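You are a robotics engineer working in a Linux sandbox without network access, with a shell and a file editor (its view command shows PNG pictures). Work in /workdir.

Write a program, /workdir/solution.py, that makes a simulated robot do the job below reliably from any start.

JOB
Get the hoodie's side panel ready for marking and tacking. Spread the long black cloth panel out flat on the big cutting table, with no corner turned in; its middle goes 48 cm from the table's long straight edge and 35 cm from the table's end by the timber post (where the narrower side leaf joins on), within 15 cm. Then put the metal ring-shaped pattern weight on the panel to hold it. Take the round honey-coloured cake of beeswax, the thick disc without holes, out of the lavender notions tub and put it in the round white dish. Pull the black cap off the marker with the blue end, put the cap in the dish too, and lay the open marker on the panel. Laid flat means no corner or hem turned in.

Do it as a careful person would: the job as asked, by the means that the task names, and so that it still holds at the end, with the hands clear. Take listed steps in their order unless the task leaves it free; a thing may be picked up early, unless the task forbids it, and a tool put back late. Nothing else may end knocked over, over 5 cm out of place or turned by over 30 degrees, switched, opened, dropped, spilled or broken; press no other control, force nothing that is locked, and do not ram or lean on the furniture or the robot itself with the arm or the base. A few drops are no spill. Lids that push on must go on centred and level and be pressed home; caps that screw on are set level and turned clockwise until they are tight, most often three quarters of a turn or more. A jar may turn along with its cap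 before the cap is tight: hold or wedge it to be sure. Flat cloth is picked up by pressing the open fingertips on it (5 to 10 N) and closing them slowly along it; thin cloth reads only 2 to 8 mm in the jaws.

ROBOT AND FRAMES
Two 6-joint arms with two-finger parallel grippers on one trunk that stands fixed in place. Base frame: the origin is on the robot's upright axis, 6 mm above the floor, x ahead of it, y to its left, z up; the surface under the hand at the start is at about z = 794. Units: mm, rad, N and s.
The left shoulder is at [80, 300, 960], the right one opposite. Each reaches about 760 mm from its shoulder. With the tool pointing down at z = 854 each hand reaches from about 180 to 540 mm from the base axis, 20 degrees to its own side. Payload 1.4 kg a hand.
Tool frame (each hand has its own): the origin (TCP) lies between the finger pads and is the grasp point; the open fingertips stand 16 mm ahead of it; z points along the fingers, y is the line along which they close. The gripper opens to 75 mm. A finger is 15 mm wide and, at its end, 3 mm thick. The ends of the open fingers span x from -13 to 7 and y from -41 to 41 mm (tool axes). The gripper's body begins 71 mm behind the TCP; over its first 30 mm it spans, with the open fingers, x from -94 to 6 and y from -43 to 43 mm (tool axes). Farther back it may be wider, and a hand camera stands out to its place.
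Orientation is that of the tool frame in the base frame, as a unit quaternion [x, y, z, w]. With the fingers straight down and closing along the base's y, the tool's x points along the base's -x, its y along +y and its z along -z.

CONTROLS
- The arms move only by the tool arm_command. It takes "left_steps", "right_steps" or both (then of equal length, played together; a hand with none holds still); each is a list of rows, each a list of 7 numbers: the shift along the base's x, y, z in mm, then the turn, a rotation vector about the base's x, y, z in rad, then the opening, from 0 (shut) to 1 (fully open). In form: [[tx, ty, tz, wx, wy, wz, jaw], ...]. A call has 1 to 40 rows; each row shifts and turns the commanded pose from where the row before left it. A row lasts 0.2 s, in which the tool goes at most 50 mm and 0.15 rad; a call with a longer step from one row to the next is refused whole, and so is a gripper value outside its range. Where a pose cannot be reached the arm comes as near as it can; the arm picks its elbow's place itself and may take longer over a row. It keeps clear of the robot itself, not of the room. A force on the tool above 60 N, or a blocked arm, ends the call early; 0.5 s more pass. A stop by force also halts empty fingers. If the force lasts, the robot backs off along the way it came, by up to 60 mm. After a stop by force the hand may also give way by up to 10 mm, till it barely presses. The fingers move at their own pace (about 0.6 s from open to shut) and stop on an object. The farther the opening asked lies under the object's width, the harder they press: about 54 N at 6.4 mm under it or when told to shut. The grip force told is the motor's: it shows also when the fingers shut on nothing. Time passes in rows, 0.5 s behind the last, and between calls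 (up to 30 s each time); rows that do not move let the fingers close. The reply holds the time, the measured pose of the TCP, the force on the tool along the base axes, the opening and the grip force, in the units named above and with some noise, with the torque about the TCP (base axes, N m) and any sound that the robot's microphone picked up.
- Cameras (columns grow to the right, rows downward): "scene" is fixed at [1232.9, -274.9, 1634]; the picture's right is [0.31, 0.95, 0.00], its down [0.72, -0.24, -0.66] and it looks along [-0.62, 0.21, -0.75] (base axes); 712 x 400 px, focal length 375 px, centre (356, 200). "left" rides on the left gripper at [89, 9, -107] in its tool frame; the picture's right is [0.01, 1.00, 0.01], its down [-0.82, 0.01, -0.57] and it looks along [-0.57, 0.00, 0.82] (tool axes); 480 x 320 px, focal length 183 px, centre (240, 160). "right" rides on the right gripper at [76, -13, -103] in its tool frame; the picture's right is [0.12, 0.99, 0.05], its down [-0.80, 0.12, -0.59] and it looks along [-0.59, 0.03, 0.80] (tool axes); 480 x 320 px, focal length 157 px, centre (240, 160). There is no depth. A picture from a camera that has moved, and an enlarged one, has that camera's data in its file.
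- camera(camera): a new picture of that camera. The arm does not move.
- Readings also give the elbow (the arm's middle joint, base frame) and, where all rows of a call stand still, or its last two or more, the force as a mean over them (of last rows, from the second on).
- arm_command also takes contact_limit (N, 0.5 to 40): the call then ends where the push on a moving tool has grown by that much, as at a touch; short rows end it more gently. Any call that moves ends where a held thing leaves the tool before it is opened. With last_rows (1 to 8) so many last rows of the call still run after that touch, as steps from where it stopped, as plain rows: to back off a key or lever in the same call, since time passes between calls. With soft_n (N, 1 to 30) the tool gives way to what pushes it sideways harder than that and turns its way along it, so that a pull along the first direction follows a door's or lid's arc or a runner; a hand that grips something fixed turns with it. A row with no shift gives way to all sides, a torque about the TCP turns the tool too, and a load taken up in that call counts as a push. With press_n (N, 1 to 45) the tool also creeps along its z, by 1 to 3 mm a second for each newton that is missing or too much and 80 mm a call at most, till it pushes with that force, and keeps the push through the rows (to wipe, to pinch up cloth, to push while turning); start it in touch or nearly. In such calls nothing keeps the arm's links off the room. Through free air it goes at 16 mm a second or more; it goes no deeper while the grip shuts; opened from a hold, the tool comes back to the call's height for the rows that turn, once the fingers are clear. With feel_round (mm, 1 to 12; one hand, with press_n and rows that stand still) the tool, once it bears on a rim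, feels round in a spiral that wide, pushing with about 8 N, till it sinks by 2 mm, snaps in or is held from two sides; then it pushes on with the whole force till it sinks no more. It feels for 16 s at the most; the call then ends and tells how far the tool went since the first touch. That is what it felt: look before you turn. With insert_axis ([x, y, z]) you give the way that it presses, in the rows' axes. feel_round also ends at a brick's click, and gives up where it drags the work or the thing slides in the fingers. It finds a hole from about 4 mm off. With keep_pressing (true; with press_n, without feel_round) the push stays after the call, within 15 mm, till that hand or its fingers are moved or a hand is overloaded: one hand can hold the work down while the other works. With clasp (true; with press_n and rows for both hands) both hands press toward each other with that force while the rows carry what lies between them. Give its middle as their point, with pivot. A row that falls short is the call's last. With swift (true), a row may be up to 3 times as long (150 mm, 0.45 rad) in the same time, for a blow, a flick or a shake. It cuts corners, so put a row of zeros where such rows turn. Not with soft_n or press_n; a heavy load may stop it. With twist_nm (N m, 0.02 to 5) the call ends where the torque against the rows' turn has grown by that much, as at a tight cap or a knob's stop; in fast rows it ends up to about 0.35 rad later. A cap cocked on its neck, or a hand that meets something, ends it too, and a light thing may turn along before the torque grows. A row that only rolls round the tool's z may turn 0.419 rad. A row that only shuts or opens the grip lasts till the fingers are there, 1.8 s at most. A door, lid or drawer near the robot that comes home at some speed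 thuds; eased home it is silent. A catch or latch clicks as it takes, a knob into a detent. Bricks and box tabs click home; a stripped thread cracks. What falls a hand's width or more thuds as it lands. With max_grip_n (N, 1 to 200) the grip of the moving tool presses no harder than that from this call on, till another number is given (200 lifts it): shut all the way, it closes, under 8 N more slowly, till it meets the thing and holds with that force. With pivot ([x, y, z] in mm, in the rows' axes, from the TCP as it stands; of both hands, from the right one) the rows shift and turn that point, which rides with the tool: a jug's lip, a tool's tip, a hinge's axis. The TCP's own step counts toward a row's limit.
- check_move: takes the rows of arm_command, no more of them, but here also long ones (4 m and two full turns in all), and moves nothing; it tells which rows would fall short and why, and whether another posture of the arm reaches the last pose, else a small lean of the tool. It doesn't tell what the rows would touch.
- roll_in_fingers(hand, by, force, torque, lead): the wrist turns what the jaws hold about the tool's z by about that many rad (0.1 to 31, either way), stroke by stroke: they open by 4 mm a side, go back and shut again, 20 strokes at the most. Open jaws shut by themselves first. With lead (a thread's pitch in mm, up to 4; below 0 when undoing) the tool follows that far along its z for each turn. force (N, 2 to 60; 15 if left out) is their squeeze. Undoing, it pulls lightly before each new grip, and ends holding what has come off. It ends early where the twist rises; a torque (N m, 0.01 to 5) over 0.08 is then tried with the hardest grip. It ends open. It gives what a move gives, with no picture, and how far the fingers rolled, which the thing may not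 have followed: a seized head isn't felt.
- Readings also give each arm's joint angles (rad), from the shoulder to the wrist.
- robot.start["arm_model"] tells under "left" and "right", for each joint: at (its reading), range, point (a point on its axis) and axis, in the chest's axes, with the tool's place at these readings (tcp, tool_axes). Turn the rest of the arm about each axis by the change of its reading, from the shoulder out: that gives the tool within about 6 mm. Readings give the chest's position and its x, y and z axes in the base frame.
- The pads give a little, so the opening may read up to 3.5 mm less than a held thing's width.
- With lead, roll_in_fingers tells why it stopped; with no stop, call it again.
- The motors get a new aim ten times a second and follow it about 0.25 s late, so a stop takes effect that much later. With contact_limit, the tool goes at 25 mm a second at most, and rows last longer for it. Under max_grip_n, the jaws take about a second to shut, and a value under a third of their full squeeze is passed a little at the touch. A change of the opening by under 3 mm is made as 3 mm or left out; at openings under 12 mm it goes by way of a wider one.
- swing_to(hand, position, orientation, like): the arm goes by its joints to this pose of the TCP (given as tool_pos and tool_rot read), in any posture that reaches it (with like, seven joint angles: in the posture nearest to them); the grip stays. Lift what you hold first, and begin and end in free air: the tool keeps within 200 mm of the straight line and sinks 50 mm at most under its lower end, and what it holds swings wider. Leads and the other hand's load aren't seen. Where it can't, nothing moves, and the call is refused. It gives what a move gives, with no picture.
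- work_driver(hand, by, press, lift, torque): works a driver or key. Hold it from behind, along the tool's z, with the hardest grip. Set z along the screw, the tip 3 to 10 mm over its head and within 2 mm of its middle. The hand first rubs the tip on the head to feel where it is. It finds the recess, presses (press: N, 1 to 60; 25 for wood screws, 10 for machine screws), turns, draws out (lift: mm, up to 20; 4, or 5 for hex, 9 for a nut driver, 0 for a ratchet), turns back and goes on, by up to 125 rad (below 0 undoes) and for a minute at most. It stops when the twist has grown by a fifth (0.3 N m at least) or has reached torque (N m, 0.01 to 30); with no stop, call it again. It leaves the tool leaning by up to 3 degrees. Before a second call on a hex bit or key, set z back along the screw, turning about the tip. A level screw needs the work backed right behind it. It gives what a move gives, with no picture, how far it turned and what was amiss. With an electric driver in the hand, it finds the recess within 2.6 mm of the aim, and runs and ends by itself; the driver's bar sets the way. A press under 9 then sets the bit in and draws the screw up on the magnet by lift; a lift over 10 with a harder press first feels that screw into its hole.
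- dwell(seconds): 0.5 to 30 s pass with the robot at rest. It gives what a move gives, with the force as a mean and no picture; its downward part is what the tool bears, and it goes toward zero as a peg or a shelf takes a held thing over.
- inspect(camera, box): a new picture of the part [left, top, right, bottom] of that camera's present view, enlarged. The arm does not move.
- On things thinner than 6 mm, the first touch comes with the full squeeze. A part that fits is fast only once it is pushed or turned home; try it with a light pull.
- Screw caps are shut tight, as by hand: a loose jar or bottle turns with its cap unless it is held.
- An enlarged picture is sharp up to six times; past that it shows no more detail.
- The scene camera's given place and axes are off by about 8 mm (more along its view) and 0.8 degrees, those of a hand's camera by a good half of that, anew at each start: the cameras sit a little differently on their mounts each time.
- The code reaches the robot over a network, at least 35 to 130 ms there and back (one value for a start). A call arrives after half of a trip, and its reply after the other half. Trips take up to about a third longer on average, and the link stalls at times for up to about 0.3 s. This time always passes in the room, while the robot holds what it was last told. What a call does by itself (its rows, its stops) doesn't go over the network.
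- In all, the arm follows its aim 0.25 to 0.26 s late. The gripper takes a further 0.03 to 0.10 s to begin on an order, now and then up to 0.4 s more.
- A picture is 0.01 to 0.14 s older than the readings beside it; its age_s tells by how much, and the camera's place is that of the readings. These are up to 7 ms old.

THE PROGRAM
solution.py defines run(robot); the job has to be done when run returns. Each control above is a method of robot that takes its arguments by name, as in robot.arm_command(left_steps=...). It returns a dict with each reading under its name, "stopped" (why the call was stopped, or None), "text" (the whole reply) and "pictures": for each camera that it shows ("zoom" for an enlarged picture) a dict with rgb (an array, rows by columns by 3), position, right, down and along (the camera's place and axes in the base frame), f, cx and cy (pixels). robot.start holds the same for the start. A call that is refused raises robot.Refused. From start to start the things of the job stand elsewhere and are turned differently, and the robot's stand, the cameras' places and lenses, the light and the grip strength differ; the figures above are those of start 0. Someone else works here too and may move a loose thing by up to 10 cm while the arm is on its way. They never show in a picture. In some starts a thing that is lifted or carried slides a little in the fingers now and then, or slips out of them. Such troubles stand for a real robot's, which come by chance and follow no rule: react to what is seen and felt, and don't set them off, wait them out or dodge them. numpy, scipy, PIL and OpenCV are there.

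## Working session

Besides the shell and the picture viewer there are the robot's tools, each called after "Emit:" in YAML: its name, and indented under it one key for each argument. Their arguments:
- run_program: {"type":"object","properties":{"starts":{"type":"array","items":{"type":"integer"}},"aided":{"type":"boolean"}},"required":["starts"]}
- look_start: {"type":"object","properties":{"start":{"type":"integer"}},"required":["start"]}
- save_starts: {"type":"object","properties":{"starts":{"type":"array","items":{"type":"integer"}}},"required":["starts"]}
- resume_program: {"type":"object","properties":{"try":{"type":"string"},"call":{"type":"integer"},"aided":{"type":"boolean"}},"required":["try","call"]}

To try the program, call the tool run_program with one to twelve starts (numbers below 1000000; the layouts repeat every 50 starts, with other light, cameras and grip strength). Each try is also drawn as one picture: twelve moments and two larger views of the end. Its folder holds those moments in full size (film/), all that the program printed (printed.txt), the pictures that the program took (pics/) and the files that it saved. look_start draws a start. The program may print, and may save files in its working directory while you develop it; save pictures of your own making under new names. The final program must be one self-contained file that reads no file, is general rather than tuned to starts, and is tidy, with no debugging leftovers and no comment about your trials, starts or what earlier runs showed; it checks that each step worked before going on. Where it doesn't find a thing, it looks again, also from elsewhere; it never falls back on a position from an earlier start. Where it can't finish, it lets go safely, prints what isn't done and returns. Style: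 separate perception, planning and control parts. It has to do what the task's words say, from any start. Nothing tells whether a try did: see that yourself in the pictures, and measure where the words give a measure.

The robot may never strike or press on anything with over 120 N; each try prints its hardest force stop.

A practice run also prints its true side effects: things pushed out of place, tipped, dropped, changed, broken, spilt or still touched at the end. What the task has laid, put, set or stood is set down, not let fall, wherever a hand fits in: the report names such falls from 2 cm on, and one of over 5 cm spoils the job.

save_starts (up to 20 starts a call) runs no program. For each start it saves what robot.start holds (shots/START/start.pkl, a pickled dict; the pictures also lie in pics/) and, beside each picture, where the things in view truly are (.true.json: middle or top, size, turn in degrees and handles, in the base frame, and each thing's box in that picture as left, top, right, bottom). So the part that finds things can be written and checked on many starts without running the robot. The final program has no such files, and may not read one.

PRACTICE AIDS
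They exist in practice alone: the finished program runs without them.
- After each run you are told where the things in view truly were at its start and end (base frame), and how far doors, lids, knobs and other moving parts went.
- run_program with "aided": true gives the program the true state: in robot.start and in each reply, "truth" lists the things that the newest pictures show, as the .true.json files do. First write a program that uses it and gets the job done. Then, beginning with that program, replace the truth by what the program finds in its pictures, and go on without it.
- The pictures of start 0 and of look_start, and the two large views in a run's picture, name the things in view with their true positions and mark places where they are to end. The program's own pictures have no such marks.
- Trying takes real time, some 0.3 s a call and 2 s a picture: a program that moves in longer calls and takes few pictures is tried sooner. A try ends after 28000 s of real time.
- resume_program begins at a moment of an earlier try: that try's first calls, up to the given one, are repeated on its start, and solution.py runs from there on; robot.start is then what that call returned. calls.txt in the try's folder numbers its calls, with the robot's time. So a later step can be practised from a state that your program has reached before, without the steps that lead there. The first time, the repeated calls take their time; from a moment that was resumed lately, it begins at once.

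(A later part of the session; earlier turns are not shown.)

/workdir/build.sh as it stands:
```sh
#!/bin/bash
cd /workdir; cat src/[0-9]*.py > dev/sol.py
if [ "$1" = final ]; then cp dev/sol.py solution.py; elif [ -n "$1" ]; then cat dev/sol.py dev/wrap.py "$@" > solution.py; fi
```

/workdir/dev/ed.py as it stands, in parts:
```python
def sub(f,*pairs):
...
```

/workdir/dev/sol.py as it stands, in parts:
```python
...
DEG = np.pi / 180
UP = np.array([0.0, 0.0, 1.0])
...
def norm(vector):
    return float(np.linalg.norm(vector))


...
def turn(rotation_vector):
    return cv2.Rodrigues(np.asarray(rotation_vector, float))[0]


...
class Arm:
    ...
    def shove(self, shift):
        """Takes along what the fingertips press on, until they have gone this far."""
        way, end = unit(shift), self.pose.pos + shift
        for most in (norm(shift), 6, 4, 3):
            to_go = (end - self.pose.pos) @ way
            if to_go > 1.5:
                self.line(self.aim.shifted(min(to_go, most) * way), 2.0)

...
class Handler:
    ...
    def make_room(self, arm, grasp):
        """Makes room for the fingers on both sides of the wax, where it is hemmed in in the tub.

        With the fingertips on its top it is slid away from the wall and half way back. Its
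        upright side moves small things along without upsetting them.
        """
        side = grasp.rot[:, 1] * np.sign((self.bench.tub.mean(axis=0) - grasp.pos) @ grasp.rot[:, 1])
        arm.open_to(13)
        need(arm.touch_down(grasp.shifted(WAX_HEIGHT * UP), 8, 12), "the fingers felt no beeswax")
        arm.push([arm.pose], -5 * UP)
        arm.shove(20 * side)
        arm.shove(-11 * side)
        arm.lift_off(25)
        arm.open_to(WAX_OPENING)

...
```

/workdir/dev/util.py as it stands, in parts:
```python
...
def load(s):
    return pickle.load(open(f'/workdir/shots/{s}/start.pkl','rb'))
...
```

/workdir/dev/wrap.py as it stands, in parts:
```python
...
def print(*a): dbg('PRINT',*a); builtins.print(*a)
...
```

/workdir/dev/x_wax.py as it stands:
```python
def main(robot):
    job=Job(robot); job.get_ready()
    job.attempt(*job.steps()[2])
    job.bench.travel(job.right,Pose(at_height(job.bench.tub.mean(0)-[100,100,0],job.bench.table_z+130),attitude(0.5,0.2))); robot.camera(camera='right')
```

```bash
cd /workdir/dev && cat beads.py; cat > beads3.py <<'E'
from calls import *
for d in sorted(sum([glob.glob('/workdir/runs/'+p) for p in sys.argv[1:]],[])):
    print(d)
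    L=pickle.load(open(d+'/log.pkl','rb')); tub=None; w0=None; last=None
    for i,(t,r) in enumerate(L):
        T=r.get('truth') or []
        tub=next((x for x in T if x['name']=='notions tub' and 'centre' in x),tub)
        if tub is None: continue
        R=turn(tub['yaw']*DEG*UP); f=lambda x:((np.array(x['centre'])-tub['centre'])@R)
        W=[x for x in T if x['name']=='cake of beeswax']
        if W and w0 is None: w0=f(W[0])
        if w0 is None or 'right_tool_pos' not in r or not r['kw']: continue
        h='left' if 'left_steps' in r['kw'] else 'right'
        p=(np.array(r[h+'_tool_pos'])-tub['centre'])@R-w0
        if norm(p)>70: continue
        B=sorted([(*(f(x)-w0)[:2],x['tilt']) for x in T if x['name']=='purple bead'],key=lambda b:b[1]-b[0])
        print(i,t[:22].ljust(22),h[0],p.round(),'o',round(r[h+'_opening']),'Fz',round(r[h+'_wrist_force'][2]),'W',[((f(x)-w0).round(),round(x['tilt'])) for x in W],*[f'({b[0]:.0f},{b[1]:.0f} t{b[2]:.0f})' for b in B])
E
python3 beads3.py 023_start104 023_start107 023_start109 023_start100 | sed 's/array//g'
```

```text
from calls import *
ims=[];ls=[]
for d in sorted(sum([glob.glob('/workdir/runs/'+p) for p in sys.argv[1:]],[])):
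    L=pickle.load(open(d+'/log.pkl','rb'))
    W=[i for i,(t,r) in enumerate(L) if 'move_wax' in t and t.startswith('hand_view<close_in')]
    if not W: continue
    g=next(i for i in range(W[0],len(L)) if L[i][0].startswith('grip')); i=max(w for w in W if w<g)
    T=L[i][1]['truth']; tub=next(x for t,r in L[:i+1][::-1] for x in r.get('truth') or [] if x['name']=='notions tub' and 'centre' in x)
    R=turn(tub['yaw']*DEG*UP); f=lambda p:((np.array(p)-tub['centre'])@R)[:2].round()
    wax=next(x for x in T if 'beeswax' in x['name'])
    print(d.split('/')[-1],'wax',f(wax['centre']),end=' ')
    h='left' if 'left_steps' in L[g][1]['kw'] else 'right'
    M=Rotation.from_quat(L[g][1][h+'_tool_rot']).as_matrix(); print(h[0],'yaw',round(yaw_of(-M[:,0])/DEG-tub['yaw']))
    if not ims:
        for x in T:
            if 'centre' in x and norm(flat(np.array(x['centre'])-wax['centre']))<90: print('   ',x['name'],f(x['centre']),x['centre'][2]-wax['centre'][2]+8,x.get('size'),round(x['yaw']-tub['yaw']),x.get('tilt'))
    im=L[i][1]['pictures'][h]['rgb']; ims.append(255*(im[60:260,130:360]/im.max())**0.7); ls.append(d.split('start')[1])
show(ims,ls,6)
/workdir/runs/023_start100
33 travel<close_in<take<f r [  8. -21.  66.] o 54 Fz 1 W [(([0., 0., 0.]), 0)] (-6,-33 t0) (-19,-27 t0) (-29,-18 t0) (-32,-4 t0)
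35 open_to<make_room<take r [ 10. -22.  63.] o 13 Fz 0 W [(([0., 0., 0.]), 0)] (-6,-33 t0) (-19,-27 t0) (-29,-18 t0) (-32,-4 t0)
36 line<move<touch_down<m r [-2. -6. 44.] o 13 Fz 0 W [(([0., 0., 0.]), 0)] (-6,-33 t0) (-19,-27 t0) (-29,-18 t0) (-32,-4 t0)
37 line<move<touch_down<m r [-6.  0. 37.] o 13 Fz 2 W [(([0., 0., 0.]), 0)] (-6,-33 t0) (-19,-27 t0) (-29,-18 t0) (-32,-4 t0)
38 line<sink<touch_down<m r [-3. -3. 30.] o 13 Fz 1 W [(([0., 0., 0.]), 0)] (-6,-33 t0) (-19,-27 t0) (-29,-18 t0) (-32,-4 t0)
39 line<sink<touch_down<m r [-3. -1. 27.] o 13 Fz 1 W [(([-1.,  0.,  0.]), 0)] (-6,-33 t0) (-19,-27 t0) (-29,-18 t0) (-32,-4 t0)
40 line<sink<touch_down<m r [-6.  2. 26.] o 13 Fz 3 W [(([-3.,  3.,  0.]), 0)] (-6,-33 t0) (-19,-27 t0) (-29,-18 t0) (-32,-4 t0)
41 line<sink<touch_down<m r [-7.  3. 26.] o 13 Fz 4 W [(([-4.,  5.,  0.]), 0)] (-6,-33 t0) (-19,-27 t0) (-29,-18 t0) (-32,-4 t0)
42 push<make_room<take<fe r [-7.  3. 26.] o 13 Fz 6 W [(([-5.,  5.,  0.]), 0)] (-6,-33 t0) (-19,-27 t0) (-29,-18 t0) (-32,-4 t0)
43 line<shove<make_room<t r [-16.  -3.  26.] o 13 Fz 5 W [(([-11.,   2.,   0.]), 0)] (-6,-33 t0) (-19,-27 t0) (-30,-18 t0) (-37,-6 t0)
44 line<shove<make_room<t r [-22.  -6.  26.] o 13 Fz 4 W [(([-16.,  -1.,   0.]), 0)] (-6,-33 t0) (-21,-29 t0) (-34,-22 t0) (-42,-8 t0)
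45 line<shove<make_room<t r [-24.  -8.  26.] o 13 Fz 4 W [(([-18.,  -3.,   0.]), 0)] (-6,-33 t0) (-21,-31 t0) (-36,-24 t0) (-45,-9 t0)
46 line<shove<make_room<t r [-21.  -6.  26.] o 13 Fz 5 W [(([-18.,  -3.,   0.]), 0)] (-7,-33 t0) (-21,-31 t0) (-36,-24 t0) (-45,-9 t0)
47 line<shove<make_room<t r [-20.  -5.  26.] o 13 Fz 7 W [(([-18.,  -3.,   0.]), 0)] (-7,-33 t0) (-21,-31 t0) (-36,-24 t0) (-46,-9 t0)
48 line<shove<make_room<t r [-20.  -5.  26.] o 13 Fz 6 W [(([-18.,  -4.,   0.]), 0)] (-7,-34 t0) (-21,-32 t0) (-36,-25 t0) (-46,-10 t0)
49 line<shove<make_room<t r [-19.  -5.  26.] o 13 Fz 6 W [(([-18.,  -3.,   0.]), 0)] (-6,-34 t0) (-21,-32 t0) (-36,-25 t0) (-46,-10 t0)
50 lift_off<make_room<tak r [-19.  -6.  28.] o 13 Fz -3 W [(([-17.,  -3.,   0.]), 0)] (-6,-34 t0) (-21,-32 t0) (-36,-25 t0) (-46,-10 t0)
51 line<move<lift_off<mak r [-18.  -6.  45.] o 13 Fz -3 W [(([-17.,  -3.,   0.]), 0)] (-6,-34 t0) (-21,-32 t0) (-36,-25 t0) (-46,-10 t0)
52 open_to<make_room<take r [-18.  -6.  46.] o 54 Fz -3 W [(([-17.,  -3.,   0.]), 0)] (-6,-34 t0) (-21,-32 t0) (-36,-25 t0) (-46,-10 t0)
57 line<move<touch_down<t r [-15.  -9.  40.] o 54 Fz 0 W [(([-17.,  -3.,   0.]), 0)] (-6,-34 t0) (-21,-32 t0) (-36,-25 t0) (-46,-10 t0)
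58 line<move<touch_down<t r [-21.  -3.  38.] o 54 Fz 1 W [(([-17.,  -3.,   0.]), 0)] (-6,-34 t0) (-21,-32 t0) (-36,-25 t0) (-46,-10 t0)
59 line<sink<touch_down<t r [-18.  -8.  28.] o 54 Fz 0 W [(([-17.,  -3.,   0.]), 0)] (-6,-34 t0) (-21,-32 t0) (-36,-25 t0) (-46,-10 t0)
60 line<sink<touch_down<t r [-18.  -7.  25.] o 54 Fz 2 W [(([-17.,  -3.,   0.]), 0)] (-6,-34 t0) (-21,-32 t0) (-36,-25 t0) (-46,-10 t0)
61 line<sink<touch_down<t r [-19.  -6.  23.] o 54 Fz 1 W [(([-17.,  -3.,   0.]), 0)] (-6,-34 t0) (-21,-32 t0) (-36,-25 t0) (-46,-10 t0)
62 line<sink<touch_down<t r [-19.  -5.  20.] o 54 Fz 1 W [(([-17.,  -3.,   0.]), 0)] (-6,-34 t0) (-21,-32 t0) (-36,-25 t0) (-46,-10 t0)
63 line<sink<touch_down<t r [-23.  -3.  19.] o 54 Fz 4 W [(([-17.,  -3.,   0.]), 0)] (-6,-34 t0) (-21,-32 t0) (-36,-25 t0) (-47,-8 t0)
64 line<sink<touch_down<t r [-22.  -2.  19.] o 54 Fz 5 W [(([-17.,  -3.,   0.]), 0)] (-7,-34 t0) (-21,-32 t0) (-36,-25 t0) (-48,-6 t0)
65 open_to<take<fetch<mov r [-24.  -3.  19.] o 46 Fz 3 W [(([-19.,  -4.,   0.]), 0)] (-7,-34 t0) (-21,-32 t0) (-39,-28 t0) (-47,-7 t6)
66 line<sink<take<fetch   r [-25.  -3.  18.] o 46 Fz 4 W [(([-20.,  -4.,   0.]), 0)] (-7,-34 t0) (-21,-32 t0) (-39,-28 t0) (-47,-6 t0)
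67 line<sink<take<fetch   r [-25.  -2.  18.] o 46 Fz 7 W [(([-20.,  -4.,   0.]), 0)] (-7,-34 t0) (-21,-32 t0) (-39,-28 t0) (-47,-6 t0)
68 line<ease<take<fetch   r [-26.  -3.  18.] o 46 Fz 5 W [(([-20.,  -4.,   0.]), 0)] (-7,-34 t0) (-21,-32 t0) (-39,-28 t0) (-47,-6 t0)
69 grip<take<fetch<move_w r [-25.  -2.  19.] o 41 Fz 3 W [(([-21.,  -5.,   0.]), 0)] (-7,-34 t0) (-21,-33 t0) (-38,-27 t0) (-50,-5 t0)
70 lift_off<take<fetch<mo r [-25.  -1.  20.] o 41 Fz -1 W [(([-21.,  -5.,   0.]), 0)] (-7,-34 t0) (-21,-33 t0) (-39,-27 t0) (-50,-5 t0)
71 line<move<lift_off<tak r [-22.  -4.  28.] o 41 Fz -2 W [(([-18.,  -9.,   7.]), 1)] (-6,-34 t0) (-20,-37 t0) (-39,-27 t0) (-50,-5 t0)
72 line<move<take<fetch   r [-15. -14.  48.] o 42 Fz -1 W [(([-10., -18.,  27.]), 1)] (-6,-34 t0) (-20,-37 t0) (-39,-27 t0) (-50,-5 t0)
/workdir/runs/023_start104
27 travel<close_in<take<f r [  9. -24.  59.] o 54 Fz 2 W [(([0., 0., 0.]), 0)] (-6,-33 t0) (-19,-27 t0) (-29,-17 t0) (-32,-4 t0)
29 open_to<make_room<take r [ 10. -24.  58.] o 13 Fz 2 W [(([0., 0., 0.]), 0)] (-6,-33 t0) (-19,-27 t0) (-29,-17 t0) (-32,-4 t0)
30 line<move<touch_down<m r [10. -9. 33.] o 13 Fz 0 W [(([0., 0., 0.]), 0)] (-6,-33 t0) (-19,-27 t0) (-29,-17 t0) (-32,-4 t0)
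31 line<move<touch_down<m r [ 0. -3. 29.] o 13 Fz 2 W [(([0., 0., 0.]), 0)] (-6,-33 t0) (-19,-27 t0) (-29,-17 t0) (-32,-4 t0)
32 line<sink<touch_down<m r [ 0. -4. 26.] o 13 Fz 1 W [(([0., 0., 0.]), 0)] (-6,-33 t0) (-19,-27 t0) (-29,-17 t0) (-32,-4 t0)
33 line<sink<touch_down<m r [ 2. -5. 21.] o 13 Fz 2 W [(([0., 0., 0.]), 0)] (-6,-33 t0) (-19,-27 t0) (-29,-17 t0) (-32,-4 t0)
34 line<sink<touch_down<m r [ 0. -4. 20.] o 13 Fz 5 W [(([-1.,  2.,  0.]), 0)] (-6,-33 t0) (-19,-27 t0) (-29,-17 t0) (-32,-4 t0)
35 line<sink<touch_down<m r [-0. -4. 20.] o 13 Fz 4 W [(([-1.,  2.,  0.]), 0)] (-6,-33 t0) (-19,-27 t0) (-29,-17 t0) (-32,-4 t0)
36 push<make_room<take<fe r [-1. -6. 20.] o 13 Fz 4 W [(([-1.,  2.,  0.]), 0)] (-6,-33 t0) (-19,-27 t0) (-29,-17 t0) (-32,-4 t0)
37 line<shove<make_room<t r [ -8. -10.  20.] o 13 Fz 4 W [(([-8., -3.,  0.]), 0)] (-6,-33 t0) (-19,-27 t0) (-30,-18 t0) (-35,-5 t0)
38 line<shove<make_room<t r [-13. -12.  20.] o 13 Fz 4 W [(([-12.,  -4.,   0.]), 0)] (-6,-33 t0) (-21,-30 t0) (-35,-20 t0) (-39,-7 t0)
39 line<shove<make_room<t r [-18. -15.  20.] o 13 Fz 6 W [(([-17.,  -6.,   0.]), 0)] (-6,-33 t0) (-23,-33 t0) (-39,-23 t0) (-44,-8 t0)
40 line<shove<make_room<t r [-16. -12.  20.] o 13 Fz 5 W [(([-17.,  -6.,   0.]), 0)] (-6,-33 t0) (-23,-33 t0) (-39,-23 t0) (-44,-8 t0)
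41 line<shove<make_room<t r [-15. -11.  20.] o 13 Fz 5 W [(([-17.,  -6.,   0.]), 0)] (-6,-33 t0) (-23,-33 t0) (-39,-23 t0) (-44,-8 t0)
42 line<shove<make_room<t r [-15. -11.  20.] o 13 Fz 5 W [(([-17.,  -6.,   0.]), 0)] (-6,-33 t0) (-23,-33 t0) (-39,-23 t0) (-44,-8 t0)
43 line<shove<make_room<t r [-14. -10.  20.] o 13 Fz 4 W [(([-17.,  -6.,   0.]), 0)] (-6,-33 t0) (-23,-33 t0) (-39,-23 t0) (-44,-8 t0)
44 lift_off<make_room<tak r [-13. -12.  24.] o 13 Fz -1 W [(([-17.,  -6.,   0.]), 0)] (-6,-33 t0) (-23,-33 t0) (-39,-23 t0) (-45,-7 t0)
45 line<move<lift_off<mak r [-14. -12.  39.] o 13 Fz -2 W [(([-17.,  -6.,   0.]), 0)] (-6,-33 t0) (-23,-33 t0) (-39,-23 t0) (-45,-7 t0)
46 open_to<make_room<take r [-15. -11.  43.] o 53 Fz -1 W [(([-17.,  -6.,   0.]), 0)] (-6,-33 t0) (-23,-33 t0) (-39,-23 t0) (-45,-7 t0)
49 line<move<travel<close r [  0. -29.  55.] o 53 Fz -1 W [(([-17.,  -6.,   0.]), 0)] (-6,-33 t0) (-23,-33 t0) (-39,-23 t0) (-45,-7 t0)
51 line<move<touch_down<t r [-15. -12.  37.] o 53 Fz 0 W [(([-17.,  -6.,   0.]), 0)] (-6,-33 t0) (-23,-33 t0) (-39,-23 t0) (-45,-7 t0)
52 line<move<touch_down<t r [-17.  -4.  29.] o 53 Fz 2 W [(([-17.,  -6.,   0.]), 0)] (-6,-33 t0) (-23,-33 t0) (-39,-23 t0) (-45,-7 t0)
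53 line<sink<touch_down<t r [-15.  -7.  22.] o 53 Fz 1 W [(([-17.,  -6.,   0.]), 0)] (-6,-33 t0) (-23,-33 t0) (-39,-23 t0) (-45,-7 t0)
54 line<sink<touch_down<t r [-15.  -6.  19.] o 53 Fz 3 W [(([-17.,  -6.,   0.]), 0)] (-6,-33 t0) (-23,-33 t0) (-39,-23 t0) (-45,-7 t0)
55 line<sink<touch_down<t r [-13.  -7.  12.] o 53 Fz 4 W [(([-17.,  -6.,   0.]), 0)] (-6,-33 t0) (-23,-33 t0) (-39,-23 t0) (-45,-7 t0)
56 line<sink<touch_down<t r [-15.  -7.  11.] o 53 Fz 4 W [(([-17.,  -6.,   0.]), 0)] (-6,-33 t0) (-23,-33 t0) (-39,-23 t0) (-46,-7 t1)
57 line<sink<touch_down<t r [-19.  -6.   9.] o 54 Fz 3 W [(([-18.,  -7.,   0.]), 0)] (-6,-33 t0) (-23,-34 t0) (-40,-23 t0) (-48,-6 t22)
58 line<sink<touch_down<t r [-17.  -7.   5.] o 54 Fz 4 W [(([-18.,  -7.,   0.]), 0)] (-6,-33 t0) (-23,-34 t0) (-40,-23 t0) (-46,-4 t0)
59 line<sink<touch_down<t r [-17.  -7.   5.] o 53 Fz 6 W [(([-18.,  -7.,   0.]), 0)] (-6,-33 t0) (-23,-34 t0) (-40,-23 t0) (-46,-4 t0)
60 line<sink<touch_down<t r [-17.  -7.   4.] o 53 Fz 7 W [(([-18.,  -7.,   0.]), 0)] (-6,-33 t0) (-23,-34 t0) (-40,-23 t0) (-46,-4 t0)
61 open_to<take<fetch<mov r [-19.  -7.   4.] o 46 Fz 6 W [(([-27.,  -2.,   0.]), 0)] (-7,-33 t0) (-24,-34 t0) (-87,-65 t125) (-55,8 t0)
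62 line<sink<take<fetch   r [-19.  -7.   4.] o 46 Fz 9 W [(([-27.,  -2.,   0.]), 0)] (-7,-33 t0) (-24,-34 t0) (-96,-61 t125) (-55,8 t0)
63 line<sink<take<fetch   r [-19.  -7.   4.] o 46 Fz 10 W [(([-27.,  -2.,   0.]), 0)] (-7,-33 t0) (-24,-34 t0) (-93,-61 t125) (-55,8 t0)
64 line<ease<take<fetch   r [-19.  -7.   4.] o 46 Fz 8 W [(([-27.,  -2.,   0.]), 0)] (-7,-33 t0) (-24,-34 t0) (-93,-61 t125) (-55,8 t0)
65 grip<take<fetch<move_w r [-20.  -7.   4.] o 43 Fz 7 W [(([-27.,  -2.,   0.]), 0)] (-6,-33 t0) (-23,-33 t0) (-92,-61 t125) (-54,8 t0)
66 lift_off<take<fetch<mo r [-21.  -7.   6.] o 43 Fz -3 W [(([-27.,  -1.,   0.]), 0)] (-6,-33 t0) (-23,-33 t0) (-92,-61 t125) (-54,8 t0)
67 line<move<lift_off<tak r [-17. -10.  12.] o 43 Fz -6 W [(([-22.,  -3.,   5.]), 2)] (-6,-33 t0) (-23,-33 t0) (-92,-61 t125) (-54,8 t0)
68 line<move<take<fetch   r [-14. -14.  42.] o 43 Fz 0 W [(([-19.,  -7.,  36.]), 0)] (-6,-33 t0) (-23,-33 t0) (-92,-61 t125) (-54,8 t0)
69 line<move<take<fetch   r [ -5. -27.  62.] o 43 Fz -2 W [(([-10., -20.,  55.]), 1)] (-6,-33 t0) (-23,-33 t0) (-92,-61 t125) (-54,8 t0)
/workdir/runs/023_start107
35 line<move<travel<close r [  7. -27.  57.] o 54 Fz 0 W [(([0., 0., 0.]), 0)] (-7,-33 t0) (-19,-27 t0) (-30,-17 t0) (-32,-4 t0)
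37 open_to<make_room<take r [  7. -27.  57.] o 13 Fz 0 W [(([0., 0., 0.]), 0)] (-7,-33 t0) (-19,-27 t0) (-30,-17 t0) (-32,-4 t0)
38 line<move<touch_down<m r [ -2. -11.  43.] o 13 Fz 0 W [(([0., 0., 0.]), 0)] (-7,-33 t0) (-19,-27 t0) (-30,-17 t0) (-32,-4 t0)
39 line<move<touch_down<m r [-7. -5. 36.] o 13 Fz 2 W [(([0., 0., 0.]), 0)] (-7,-33 t0) (-19,-27 t0) (-30,-17 t0) (-32,-4 t0)
40 line<sink<touch_down<m r [-4. -7. 29.] o 13 Fz 2 W [(([0., 0., 0.]), 0)] (-7,-33 t0) (-19,-27 t0) (-30,-17 t0) (-32,-4 t0)
41 line<sink<touch_down<m r [-4. -7. 28.] o 13 Fz 3 W [(([-1., -0.,  0.]), 0)] (-7,-33 t0) (-19,-27 t0) (-30,-17 t0) (-32,-4 t0)
42 line<sink<touch_down<m r [-5. -7. 27.] o 13 Fz 3 W [(([-2.,  1.,  0.]), 0)] (-7,-33 t0) (-19,-27 t0) (-30,-17 t0) (-32,-4 t0)
43 line<sink<touch_down<m r [-5. -6. 26.] o 12 Fz 5 W [(([-2.,  1.,  0.]), 0)] (-7,-33 t0) (-19,-27 t0) (-30,-17 t0) (-32,-4 t0)
44 push<make_room<take<fe r [-6. -7. 26.] o 13 Fz 4 W [(([-2.,  1.,  0.]), 0)] (-7,-33 t0) (-19,-27 t0) (-30,-17 t0) (-32,-4 t0)
45 line<shove<make_room<t r [ -9. -11.  26.] o 12 Fz 5 W [(([-3.,  0.,  0.]), 0)] (-7,-33 t0) (-19,-27 t0) (-30,-17 t0) (-32,-4 t0)
46 line<shove<make_room<t r [-14. -13.  26.] o 12 Fz 6 W [(([-8., -1.,  0.]), 0)] (-7,-33 t0) (-19,-27 t0) (-30,-17 t0) (-35,-5 t0)
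47 line<shove<make_room<t r [-18. -14.  26.] o 12 Fz 5 W [(([-12.,  -3.,   0.]), 0)] (-7,-33 t0) (-20,-28 t0) (-34,-19 t0) (-39,-6 t0)
48 line<shove<make_room<t r [-21. -15.  26.] o 12 Fz 4 W [(([-15.,  -3.,   0.]), 0)] (-7,-33 t0) (-21,-30 t0) (-36,-21 t0) (-42,-7 t0)
49 line<shove<make_room<t r [-19. -14.  26.] o 12 Fz 6 W [(([-14.,  -3.,   0.]), 0)] (-6,-33 t0) (-20,-30 t0) (-35,-20 t0) (-41,-6 t0)
50 line<shove<make_room<t r [-17. -12.  26.] o 12 Fz 7 W [(([-14.,  -3.,   0.]), 0)] (-6,-33 t0) (-21,-30 t0) (-35,-20 t0) (-41,-6 t0)
51 line<shove<make_room<t r [-17. -12.  26.] o 13 Fz 6 W [(([-14.,  -3.,   0.]), 0)] (-6,-33 t0) (-21,-30 t0) (-35,-20 t0) (-41,-6 t0)
52 line<shove<make_room<t r [-17. -11.  26.] o 13 Fz 5 W [(([-14.,  -3.,   0.]), 0)] (-6,-33 t0) (-21,-30 t0) (-35,-20 t0) (-41,-6 t0)
53 lift_off<make_room<tak r [-14. -13.  28.] o 13 Fz -1 W [(([-14.,  -3.,   0.]), 0)] (-6,-33 t0) (-21,-30 t0) (-35,-20 t0) (-41,-6 t0)
54 line<move<lift_off<mak r [-15. -12.  45.] o 13 Fz -3 W [(([-14.,  -3.,   0.]), 0)] (-6,-33 t0) (-21,-30 t0) (-35,-20 t0) (-41,-6 t0)
55 open_to<make_room<take r [-16. -12.  49.] o 54 Fz -1 W [(([-14.,  -3.,   0.]), 0)] (-6,-33 t0) (-21,-30 t0) (-35,-20 t0) (-41,-6 t0)
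60 line<move<touch_down<t r [-18.  -9.  44.] o 54 Fz 0 W [(([-14.,  -3.,   0.]), 0)] (-6,-33 t0) (-21,-30 t0) (-35,-20 t0) (-41,-6 t0)
61 line<move<touch_down<t r [-19.  -8.  35.] o 54 Fz 3 W [(([-14.,  -3.,   0.]), 0)] (-6,-33 t0) (-21,-30 t0) (-35,-20 t0) (-41,-6 t0)
62 line<sink<touch_down<t r [-17.  -9.  27.] o 54 Fz 0 W [(([-14.,  -3.,   0.]), 0)] (-6,-33 t0) (-21,-30 t0) (-35,-20 t0) (-41,-6 t0)
63 line<sink<touch_down<t r [-17.  -8.  24.] o 54 Fz 2 W [(([-14.,  -3.,   0.]), 0)] (-6,-33 t0) (-21,-30 t0) (-35,-20 t0) (-41,-6 t0)
64 line<sink<touch_down<t r [-16.  -8.  19.] o 54 Fz 1 W [(([-14.,  -3.,   0.]), 0)] (-6,-33 t0) (-21,-30 t0) (-35,-20 t0) (-41,-6 t0)
65 line<sink<touch_down<t r [-19.  -7.  18.] o 54 Fz 2 W [(([-14.,  -3.,   0.]), 0)] (-6,-33 t0) (-21,-30 t0) (-35,-20 t0) (-42,-7 t0)
66 line<sink<touch_down<t r [-17.  -8.  12.] o 54 Fz 4 W [(([-13.,  -3.,   0.]), 0)] (-6,-33 t0) (-21,-30 t0) (-34,-20 t0) (-40,-2 t0)
67 line<sink<touch_down<t r [-17.  -9.  11.] o 54 Fz 8 W [(([-13.,  -3.,   0.]), 0)] (-6,-33 t0) (-21,-30 t0) (-34,-20 t0) (-40,-2 t0)
68 line<sink<touch_down<t r [-17.  -8.  11.] o 54 Fz 6 W [(([-13.,  -3.,   0.]), 0)] (-6,-33 t0) (-21,-30 t0) (-34,-20 t0) (-40,-2 t0)
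69 open_to<take<fetch<mov r [-19.  -8.  11.] o 46 Fz 3 W [(([-19.,  -4.,   0.]), 0)] (-6,-33 t0) (-22,-33 t0) (-41,-28 t0) (-48,9 t53)
70 line<sink<take<fetch   r [-19.  -8.  10.] o 46 Fz 6 W [(([-19.,  -4.,   0.]), 0)] (-6,-33 t0) (-22,-33 t0) (-41,-28 t0) (-48,9 t53)
71 line<sink<take<fetch   r [-19.  -8.  10.] o 45 Fz 7 W [(([-19.,  -4.,   0.]), 0)] (-6,-33 t0) (-22,-33 t0) (-41,-28 t0) (-48,9 t53)
72 line<ease<take<fetch   r [-19.  -8.  11.] o 46 Fz 5 W [(([-19.,  -4.,   0.]), 0)] (-6,-33 t0) (-22,-33 t0) (-41,-28 t0) (-48,9 t53)
73 grip<take<fetch<move_w r [-19.  -8.  11.] o 42 Fz 5 W [(([-19.,  -3.,   0.]), 0)] (-6,-33 t0) (-22,-33 t0) (-41,-28 t0) (-48,9 t53)
74 lift_off<take<fetch<mo r [-20.  -8.  13.] o 42 Fz -1 W [(([-19.,  -3.,   0.]), 0)] (-6,-33 t0) (-22,-33 t0) (-41,-28 t0) (-48,9 t53)
75 line<move<lift_off<tak r [-15. -10.  18.] o 42 Fz -3 W [(([-14.,  -6.,   6.]), 2)] (-6,-33 t0) (-22,-33 t0) (-41,-28 t0) (-48,9 t53)
76 line<move<take<fetch   r [-14. -16.  46.] o 43 Fz 0 W [(([-12., -10.,  34.]), 0)] (-6,-33 t0) (-22,-33 t0) (-41,-28 t0) (-48,9 t53)
/workdir/runs/023_start109
38 line<move<touch_down<m r [-9.  3. 59.] o 13 Fz -1 W [(([0., 0., 0.]), 0)] (-6,-34 t0) (-18,-27 t0) (-29,-17 t0) (-32,-4 t0)
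39 line<move<touch_down<m r [-12.   2.  48.] o 13 Fz 2 W [(([0., 0., 0.]), 0)] (-6,-34 t0) (-18,-27 t0) (-29,-17 t0) (-32,-4 t0)
40 line<sink<touch_down<m r [-12.   1.  43.] o 13 Fz 2 W [(([0., 0., 0.]), 0)] (-6,-34 t0) (-18,-27 t0) (-29,-17 t0) (-32,-4 t0)
41 line<sink<touch_down<m r [-11.   0.  37.] o 13 Fz 1 W [(([0., 0., 0.]), 0)] (-6,-34 t0) (-18,-27 t0) (-29,-17 t0) (-32,-4 t0)
42 line<sink<touch_down<m r [-12.   2.  36.] o 13 Fz 2 W [(([-1.,  1.,  0.]), 0)] (-6,-34 t0) (-18,-27 t0) (-29,-17 t0) (-32,-4 t0)
43 line<sink<touch_down<m r [-12.   5.  37.] o 13 Fz 4 W [(([-2.,  3.,  0.]), 0)] (-6,-34 t0) (-18,-27 t0) (-29,-17 t0) (-32,-4 t0)
44 push<make_room<take<fe r [-12.   5.  36.] o 13 Fz 4 W [(([-2.,  3.,  0.]), 0)] (-6,-34 t0) (-18,-27 t0) (-29,-17 t0) (-32,-4 t0)
45 line<shove<make_room<t r [-20.  -1.  36.] o 13 Fz 4 W [(([-6., -0.,  0.]), 0)] (-6,-34 t0) (-18,-27 t0) (-29,-17 t0) (-33,-4 t0)
46 line<shove<make_room<t r [-26.  -5.  36.] o 13 Fz 4 W [(([-12.,  -4.,   0.]), 0)] (-6,-34 t0) (-20,-30 t0) (-33,-20 t0) (-38,-5 t0)
47 line<shove<make_room<t r [-30.  -7.  36.] o 13 Fz 4 W [(([-15.,  -6.,   0.]), 0)] (-6,-34 t0) (-22,-33 t0) (-36,-23 t0) (-42,-7 t0)
48 line<shove<make_room<t r [-27.  -6.  36.] o 13 Fz 5 W [(([-15.,  -6.,   0.]), 0)] (-6,-34 t0) (-22,-33 t0) (-36,-23 t0) (-42,-7 t0)
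49 line<shove<make_room<t r [-25.  -5.  36.] o 13 Fz 6 W [(([-15.,  -6.,   0.]), 0)] (-6,-34 t0) (-22,-33 t0) (-36,-23 t0) (-42,-7 t0)
50 line<shove<make_room<t r [-25.  -4.  36.] o 13 Fz 6 W [(([-15.,  -6.,   0.]), 0)] (-6,-34 t0) (-22,-33 t0) (-36,-23 t0) (-42,-7 t0)
51 line<shove<make_room<t r [-24.  -4.  36.] o 13 Fz 6 W [(([-15.,  -6.,   0.]), 0)] (-6,-34 t0) (-22,-33 t0) (-36,-23 t0) (-42,-7 t0)
52 lift_off<make_room<tak r [-23.  -5.  42.] o 13 Fz -3 W [(([-15.,  -6.,   0.]), 0)] (-6,-34 t0) (-22,-33 t0) (-36,-23 t0) (-42,-7 t0)
53 line<move<lift_off<mak r [-24.  -5.  55.] o 13 Fz -3 W [(([-15.,  -6.,   0.]), 0)] (-6,-34 t0) (-22,-33 t0) (-36,-23 t0) (-42,-7 t0)
54 open_to<make_room<take r [-23.  -5.  55.] o 54 Fz -2 W [(([-15.,  -6.,   0.]), 0)] (-6,-34 t0) (-22,-33 t0) (-36,-23 t0) (-42,-7 t0)
59 line<move<touch_down<t r [-36.   9.  49.] o 54 Fz 1 W [(([-15.,  -6.,   0.]), 0)] (-6,-34 t0) (-22,-33 t0) (-36,-23 t0) (-42,-7 t0)
60 line<move<touch_down<t r [-38.   8.  39.] o 54 Fz 0 W [(([-15.,  -6.,   0.]), 0)] (-6,-34 t0) (-22,-33 t0) (-36,-23 t0) (-42,-7 t0)
61 line<sink<touch_down<t r [-39.  10.  38.] o 54 Fz 3 W [(([-15.,  -6.,   0.]), 0)] (-6,-34 t0) (-22,-33 t0) (-36,-23 t0) (-42,-7 t0)
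62 line<sink<touch_down<t r [-37.   7.  27.] o 54 Fz 2 W [(([-15.,  -6.,   0.]), 0)] (-6,-34 t0) (-22,-33 t0) (-36,-23 t0) (-42,-10 t0)
63 line<sink<touch_down<t r [-38.   7.  25.] o 54 Fz 2 W [(([-15.,  -6.,   0.]), 0)] (-6,-34 t0) (-22,-33 t0) (-36,-23 t0) (-42,-10 t0)
64 line<sink<touch_down<t r [-38.   7.  22.] o 54 Fz 4 W [(([-15.,  -6.,   0.]), 0)] (-6,-34 t0) (-22,-33 t0) (-36,-23 t0) (-42,-11 t0)
65 line<sink<touch_down<t r [-39.   7.  22.] o 54 Fz 6 W [(([-15.,  -6.,   0.]), 0)] (-6,-34 t0) (-22,-33 t0) (-37,-23 t0) (-42,-11 t0)
66 open_to<take<fetch<mov r [-37.   8.  22.] o 46 Fz 5 W [(([-14.,  -6.,   0.]), 0)] (-6,-34 t0) (-22,-33 t0) (-35,-31 t0) (-52,-25 t52)
67 line<sink<take<fetch   r [-38.   8.  21.] o 46 Fz 7 W [(([-14.,  -6.,   0.]), 0)] (-6,-34 t0) (-22,-33 t0) (-35,-31 t0) (-48,-25 t52)
68 line<sink<take<fetch   r [-38.   8.  21.] o 46 Fz 9 W [(([-14.,  -6.,   0.]), 0)] (-6,-34 t0) (-22,-33 t0) (-35,-31 t0) (-48,-25 t52)
69 line<ease<take<fetch   r [-37.   8.  22.] o 46 Fz 6 W [(([-14.,  -6.,   0.]), 0)] (-6,-34 t0) (-22,-33 t0) (-35,-31 t0) (-48,-25 t52)
70 grip<take<fetch<move_w r [-36.   9.  21.] o 36 Fz 5 W [(([-12.,  -6.,   0.]), 0)] (-6,-34 t0) (-22,-33 t0) (-36,-31 t0) (-48,-25 t52)
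71 open_to<grip<take<fetc r [-39.   8.  22.] o 48 Fz 4 W [(([-12.,  -6.,   0.]), 0)] (-6,-33 t0) (-22,-32 t0) (-35,-31 t0) (-49,-25 t52)
72 rest<get_clear<attempt r [-39.   8.  22.] o 48 Fz 4 W [(([-12.,  -6.,   0.]), 0)] (-6,-33 t0) (-22,-32 t0) (-35,-31 t0) (-49,-25 t52)
73 lift_off<get_clear<att r [-38.   7.  23.] o 48 Fz -1 W [(([-12.,  -6.,   0.]), 0)] (-6,-33 t0) (-22,-32 t0) (-35,-31 t0) (-49,-25 t52)
82 line<move<travel<close r [-24. -10.  56.] o 54 Fz -1 W [(([-12.,  -6.,   0.]), 0)] (-6,-33 t0) (-22,-32 t0) (-35,-31 t0) (-49,-25 t52)
84 line<move<touch_down<t r [-36.   9.  52.] o 54 Fz -1 W [(([-12.,  -6.,   0.]), 0)] (-6,-33 t0) (-22,-32 t0) (-35,-31 t0) (-49,-25 t52)
85 line<move<touch_down<t r [-34.   7.  39.] o 54 Fz 0 W [(([-12.,  -6.,   0.]), 0)] (-6,-33 t0) (-22,-32 t0) (-35,-31 t0) (-49,-25 t52)
86 line<sink<touch_down<t r [-35.   6.  35.] o 54 Fz 3 W [(([-12.,  -6.,   0.]), 0)] (-6,-33 t0) (-22,-32 t0) (-35,-31 t0) (-49,-25 t52)
87 line<sink<touch_down<t r [-33.   6.  30.] o 54 Fz 1 W [(([-12.,  -6.,   0.]), 0)] (-6,-33 t0) (-22,-32 t0) (-35,-31 t0) (-49,-25 t52)
88 line<sink<touch_down<t r [-34.   6.  25.] o 54 Fz 2 W [(([-12.,  -6.,   0.]), 0)] (-6,-33 t0) (-22,-32 t0) (-35,-31 t0) (-49,-25 t52)
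89 line<sink<touch_down<t r [-34.   7.  22.] o 54 Fz 4 W [(([-12.,  -6.,   0.]), 0)] (-6,-33 t0) (-22,-32 t0) (-35,-31 t0) (-49,-25 t52)
90 line<sink<touch_down<t r [-34.   6.  21.] o 54 Fz 6 W [(([-12.,  -6.,   0.]), 0)] (-6,-33 t0) (-22,-32 t0) (-35,-31 t0) (-49,-25 t52)
91 line<sink<touch_down<t r [-34.   6.  21.] o 54 Fz 7 W [(([-12.,  -6.,   0.]), 0)] (-6,-33 t0) (-22,-32 t0) (-35,-31 t0) (-49,-25 t52)
92 open_to<take<fetch<mov r [-33.   7.  21.] o 46 Fz 5 W [(([-12.,  -6.,   0.]), 0)] (-6,-33 t0) (-22,-32 t0) (-36,-31 t0) (-49,-25 t52)
93 line<sink<take<fetch   r [-32.   7.  21.] o 46 Fz 8 W [(([-12.,  -6.,   0.]), 0)] (-6,-33 t0) (-22,-32 t0) (-36,-31 t0) (-49,-25 t52)
94 line<sink<take<fetch   r [-32.   7.  20.] o 46 Fz 10 W [(([-12.,  -6.,   0.]), 0)] (-6,-33 t0) (-22,-32 t0) (-36,-31 t0) (-49,-25 t52)
95 line<ease<take<fetch   r [-32.   7.  20.] o 46 Fz 7 W [(([-12.,  -6.,   0.]), 0)] (-6,-33 t0) (-22,-32 t0) (-36,-31 t0) (-49,-25 t52)
96 grip<take<fetch<move_w r [-32.   7.  20.] o 39 Fz 6 W [(([-12.,  -6.,   0.]), 0)] (-7,-32 t0) (-22,-32 t0) (-36,-31 t0) (-49,-25 t52)
97 open_to<grip<take<fetc r [-36.   5.  21.] o 51 Fz 6 W [(([-11.,  -7.,   0.]), 0)] (-7,-34 t0) (-23,-33 t0) (-36,-32 t0) (-51,-26 t52)
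98 rest<get_clear<attempt r [-36.   5.  21.] o 51 Fz 6 W [(([-11.,  -7.,   0.]), 0)] (-7,-34 t0) (-23,-33 t0) (-36,-32 t0) (-51,-26 t52)
99 lift_off<get_clear<att r [-36.   3.  24.] o 51 Fz -2 W [(([-11.,  -7.,   0.]), 0)] (-7,-34 t0) (-23,-33 t0) (-36,-32 t0) (-51,-26 t52)
108 line<move<travel<close r [-22. -14.  56.] o 54 Fz -1 W [(([-11.,  -7.,   0.]), 0)] (-7,-34 t0) (-23,-33 t0) (-36,-32 t0) (-51,-26 t52)
110 rest<get_clear<attempt r [-23. -13.  56.] o 54 Fz 0 W [(([-11.,  -7.,   0.]), 0)] (-7,-34 t0) (-23,-33 t0) (-36,-32 t0) (-51,-26 t52)
118 line<move<travel<close r [-22. -10.  55.] o 54 Fz -2 W [(([-11.,  -7.,   0.]), 0)] (-7,-34 t0) (-23,-33 t0) (-36,-32 t0) (-51,-26 t52)
120 line<move<touch_down<t r [-28.  -7.  57.] o 54 Fz -1 W [(([-11.,  -7.,   0.]), 0)] (-7,-34 t0) (-23,-33 t0) (-36,-32 t0) (-51,-26 t52)
121 line<move<touch_down<t r [-29.  -6.  47.] o 54 Fz 2 W [(([-11.,  -7.,   0.]), 0)] (-7,-34 t0) (-23,-33 t0) (-36,-32 t0) (-51,-26 t52)
122 line<sink<touch_down<t r [-28.  -7.  40.] o 54 Fz 2 W [(([-11.,  -7.,   0.]), 0)] (-7,-34 t0) (-23,-33 t0) (-36,-32 t0) (-51,-26 t52)
123 line<sink<touch_down<t r [-27.  -8.  33.] o 54 Fz 0 W [(([-11.,  -7.,   0.]), 0)] (-7,-34 t0) (-23,-33 t0) (-36,-32 t0) (-51,-26 t52)
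124 line<sink<touch_down<t r [-27.  -8.  27.] o 54 Fz 1 W [(([-11.,  -7.,   0.]), 0)] (-7,-34 t0) (-23,-33 t0) (-36,-32 t0) (-51,-26 t52)
125 line<sink<touch_down<t r [-27.  -6.  24.] o 54 Fz 2 W [(([-11.,  -7.,   0.]), 0)] (-7,-34 t0) (-23,-33 t0) (-36,-32 t0) (-51,-26 t52)
126 line<sink<touch_down<t r [-28.  -6.  22.] o 54 Fz 4 W [(([-11.,  -7.,   0.]), 0)] (-7,-34 t0) (-23,-33 t0) (-36,-32 t0) (-51,-26 t52)
127 line<sink<touch_down<t r [-28.  -6.  21.] o 54 Fz 7 W [(([-11.,  -7.,   0.]), 0)] (-7,-34 t0) (-23,-33 t0) (-36,-32 t0) (-51,-26 t52)
128 open_to<take<fetch<mov r [-26.  -6.  21.] o 46 Fz 4 W [(([-11.,  -7.,   0.]), 0)] (-7,-34 t0) (-23,-33 t0) (-37,-32 t0) (-51,-26 t52)
129 line<sink<take<fetch   r [-26.  -5.  20.] o 46 Fz 5 W [(([-11.,  -7.,   0.]), 0)] (-7,-34 t0) (-23,-33 t0) (-37,-32 t0) (-51,-26 t52)
130 line<sink<take<fetch   r [-26.  -5.  20.] o 46 Fz 6 W [(([-11.,  -7.,   0.]), 0)] (-7,-34 t0) (-23,-33 t0) (-37,-32 t0) (-51,-26 t52)
131 line<ease<take<fetch   r [-25.  -5.  21.] o 46 Fz 4 W [(([-11.,  -7.,   0.]), 0)] (-7,-34 t0) (-23,-33 t0) (-37,-32 t0) (-51,-26 t52)
132 grip<take<fetch<move_w r [-25.  -5.  20.] o 43 Fz 5 W [(([-9., -7.,  0.]), 0)] (-8,-34 t0) (-23,-33 t0) (-37,-32 t0) (-51,-26 t52)
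133 lift_off<take<fetch<mo r [-25.  -5.  25.] o 43 Fz -2 W [(([-9., -8.,  2.]), 1)] (-7,-35 t0) (-23,-33 t0) (-37,-32 t0) (-51,-26 t52)
134 line<move<lift_off<tak r [-24.  -6.  27.] o 43 Fz -2 W [(([-8., -9.,  3.]), 1)] (-7,-35 t0) (-23,-33 t0) (-37,-32 t0) (-51,-26 t52)
135 line<move<take<fetch   r [-23. -12.  57.] o 43 Fz -1 W [(([ -6., -14.,  34.]), 1)] (-7,-35 t0) (-23,-33 t0) (-37,-32 t0) (-51,-26 t52)
```

```bash
cd /workdir && cat dev/ed.py && python3 - <<'E'
import sys; sys.path.insert(0,'dev')
from ed import sub
sub('50',("for most in (norm(shift), 6, 4, 3):","for most in (norm(shift), 12, 8, 6, 4, 3):"))
sub('60',("arm.shove(20 * side)","arm.shove(23 * side)"),("arm.shove(-11 * side)","arm.shove(-25 * side)"),("away from the wall and half way back","away from the wall and most of the way back"))
E
./build.sh dev/x_wax.py; grep -n "^def \|^class " src/30_find.py; sed -n '/^def fit_outlines/,/^def find_marker/p' src/30_find.py
```

```text
def sub(f,*pairs):
    import glob
    f=glob.glob('/workdir/src/'+f+'*')[0]; s=open(f).read()
    for p in pairs:
        assert p[0] in s,p[0]
        if len(p)==2: s=s.replace(p[0],p[1],1)
        else:
            a=s.index(p[0]); b=s.index(p[1],a+1) if p[1] else len(s); s=s[:a]+p[2]+s[b:]
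    open(f,'w').write(s)
12:class Edge:
25:class Panel:
43:class Sighting:
51:def plan_for(view, z, near=None, reach=140.0):
58:def black_mask(plan):
62:def tub_mask(plan):
73:def find_tub(view, table_z):
80:def find_long_edge(view, table_z):
106:def line_normal(points):
112:def find_table_end(view, edge):
130:def find_panel(view, table_z):
151:def match_panel(view, panel):
173:def find_other_cloth(view, panel):
181:def circle_score(plan, field, radius, slack):
191:def best_circle(view, plan, score_at, least):
210:def fit_outlines(view, guess, outlines, doubt, lean):
241:def refined(view, thing, outlines, doubt, lean):
248:def find_ring(view, z, near=None):
263:def find_dish(view, z, near=None):
272:def fit_dish(view, guess):
276:def find_wax(view, z, near=None):
298:def find_marker(view, z, near=None):
334:def find_cap(view, z, near=None):
347:def cap_scores(view, expected, axis, places):
369:def find_held_cap(views, grip, axes):
383:def find_fingertip(view, tip, root):
399:def find_camera_shift(view, opening):
def fit_outlines(view, guess, outlines, doubt, lean):
    """Sights a thing near a guess in a close view, by its outlines about that point; or None.

    The hand is some degrees off its readings, so the thing may seem to lean. Many places and
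    leans are tried, ever closer to those that put the outlines on sharp edges.
    """
    right, down = np.gradient(cv2.GaussianBlur(np.log(view.rgb + 25), (0, 0), 1), axis=(1, 0))
    field = ((right + 1j * down) ** 2).mean(axis=2)
    field /= abs(field) + ndimage.gaussian_filter(abs(field), 3) + 0.008 ** 2
    field = (field - 0.6 * ndimage.gaussian_filter(field, 6)) * (view.hidden == 0)
    random, best = np.random.default_rng(0), np.zeros((1, 5))
    for spread in (1, 0.2, 0.15, 0.1, 0.05):
        tries = random.choice(best, 20000)
        tries = np.clip(tries + random.uniform(-spread, spread, tries.shape), -1, 1)
        places, slopes = guess + doubt * tries[:, :3], lean * tries[:, 3:]
        blurred, hits = ndimage.gaussian_filter(field, 0.7 + 2 * spread), []
        for outline in outlines:
            rise = slopes @ outline[:, :2].T
            pixels = view.project(places[:, None] + outline + rise[..., None] * UP)
            along = (np.roll(pixels, 1, axis=1) - np.roll(pixels, -1, axis=1)) @ [1, 1j]
            edges = ndimage.map_coordinates(blurred, [pixels[..., 1], pixels[..., 0]], order=1)
            hits.append(-np.real(edges * np.exp(-2j * np.angle(along))))
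        scores = np.hstack(hits).mean(axis=1)
        best = tries[np.argsort(-scores)[:200]]
    winner = scores.argmax()
    dbg('rim', scores.max(), places[winner] - guess, slopes[winner] / DEG)
    if scores[winner] < 0.24:
        return None
    return Sighting(places[winner], up=unit(np.append(-slopes[winner], 1)))


def refined(view, thing, outlines, doubt, lean):
    """A sighting, made more exact by the thing's outlines if the view is a close one."""
    if norm(view.origin - thing.pos) > 300:
        return thing
    return fit_outlines(view, thing.pos, outlines, doubt, lean) or thing


def find_ring(view, z, near=None):
    """The ring weight. It mirrors the room, so only its shape is used."""
    plan = plan_for(view, z, near)
    field = plan.edge_field() * ~tub_mask(plan)

    def score_at(scale):
        rim = np.maximum(circle_score(plan, field, scale * (RING_RADIUS - 0.3), 1.0), 0)
        hole = np.maximum(circle_score(plan, field, scale * RING_HOLE, 0.8), 0)
        return np.cbrt(rim * rim * hole)

    ring = best_circle(view, plan, score_at, 0.4)
    outlines = [(RING_RADIUS - 0.3) * COMPASS, RING_HOLE * COMPASS[::3]]
    return ring and refined(view, ring, outlines, 10, 9 * DEG)


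def find_dish(view, z, near=None):
    """The white dish, by its rim."""
    plan = plan_for(view, z, near, 180.0)
    field = plan.edge_field()
    white = (plan.smooth((plan.rgb.min(axis=2) > 0.4) | ~plan.seen, 30) > 0.6) & ~tub_mask(plan)
    return best_circle(
        view, plan, lambda scale: white * circle_score(plan, field, scale * DISH_RADIUS, 1.3), 0.33)


def fit_dish(view, guess):
    return fit_outlines(view, guess, [DISH_RADIUS * COMPASS], [40, 40, HEIGHT_DOUBT], 7 * DEG)


def find_wax(view, z, near=None):
    """The beeswax: a plain honey-coloured disc. Its axis points to a bulky neighbour, if any."""
    plan = plan_for(view, z, near)
    warm, yellow = plan.tint(RED, GREEN), plan.tint(GREEN, BLUE)
    honey = plan.seen & (warm + yellow > 0.2) & (yellow > 0.09) & (warm > 0) & (warm < 0.4)
    face = plan.disc(WAX_RADIUS - 5).astype(np.float32)
    plain = cv2.filter2D(honey.astype(np.float32), -1, face / face.sum()) > 0.8
    field = plan.edge_field()
    wax = best_circle(
        view, plan, lambda scale: plain * circle_score(plan, field, scale * WAX_TOP_RADIUS, 0.8), 0.4)
    if wax:
        body = np.vstack([radius * COMPASS - depth * UP for radius, depth in WAX_PROFILE])
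        hull = cv2.convexHull(view.project(wax.pos + body).astype(np.float32), returnPoints=False)
        wax = refined(view, wax, [body[hull[:, 0]]], [20, 20, 15], 4 * DEG)
        around = np.arange(32, 56, 4)[:, None, None] * COMPASS
        points = view.on_plane(view.project(wax.pos), z) + around
        bulk = plan.morph(plan.seen & (warm + yellow > -0.12), cv2.MORPH_OPEN, 10)
        toward = plan.sample(bulk, points).mean(axis=0) @ COMPASS / len(COMPASS)
        wax.axis = unit(toward) if norm(toward) > 0.08 else None
    return wax


def find_marker(view, z, near=None):
```

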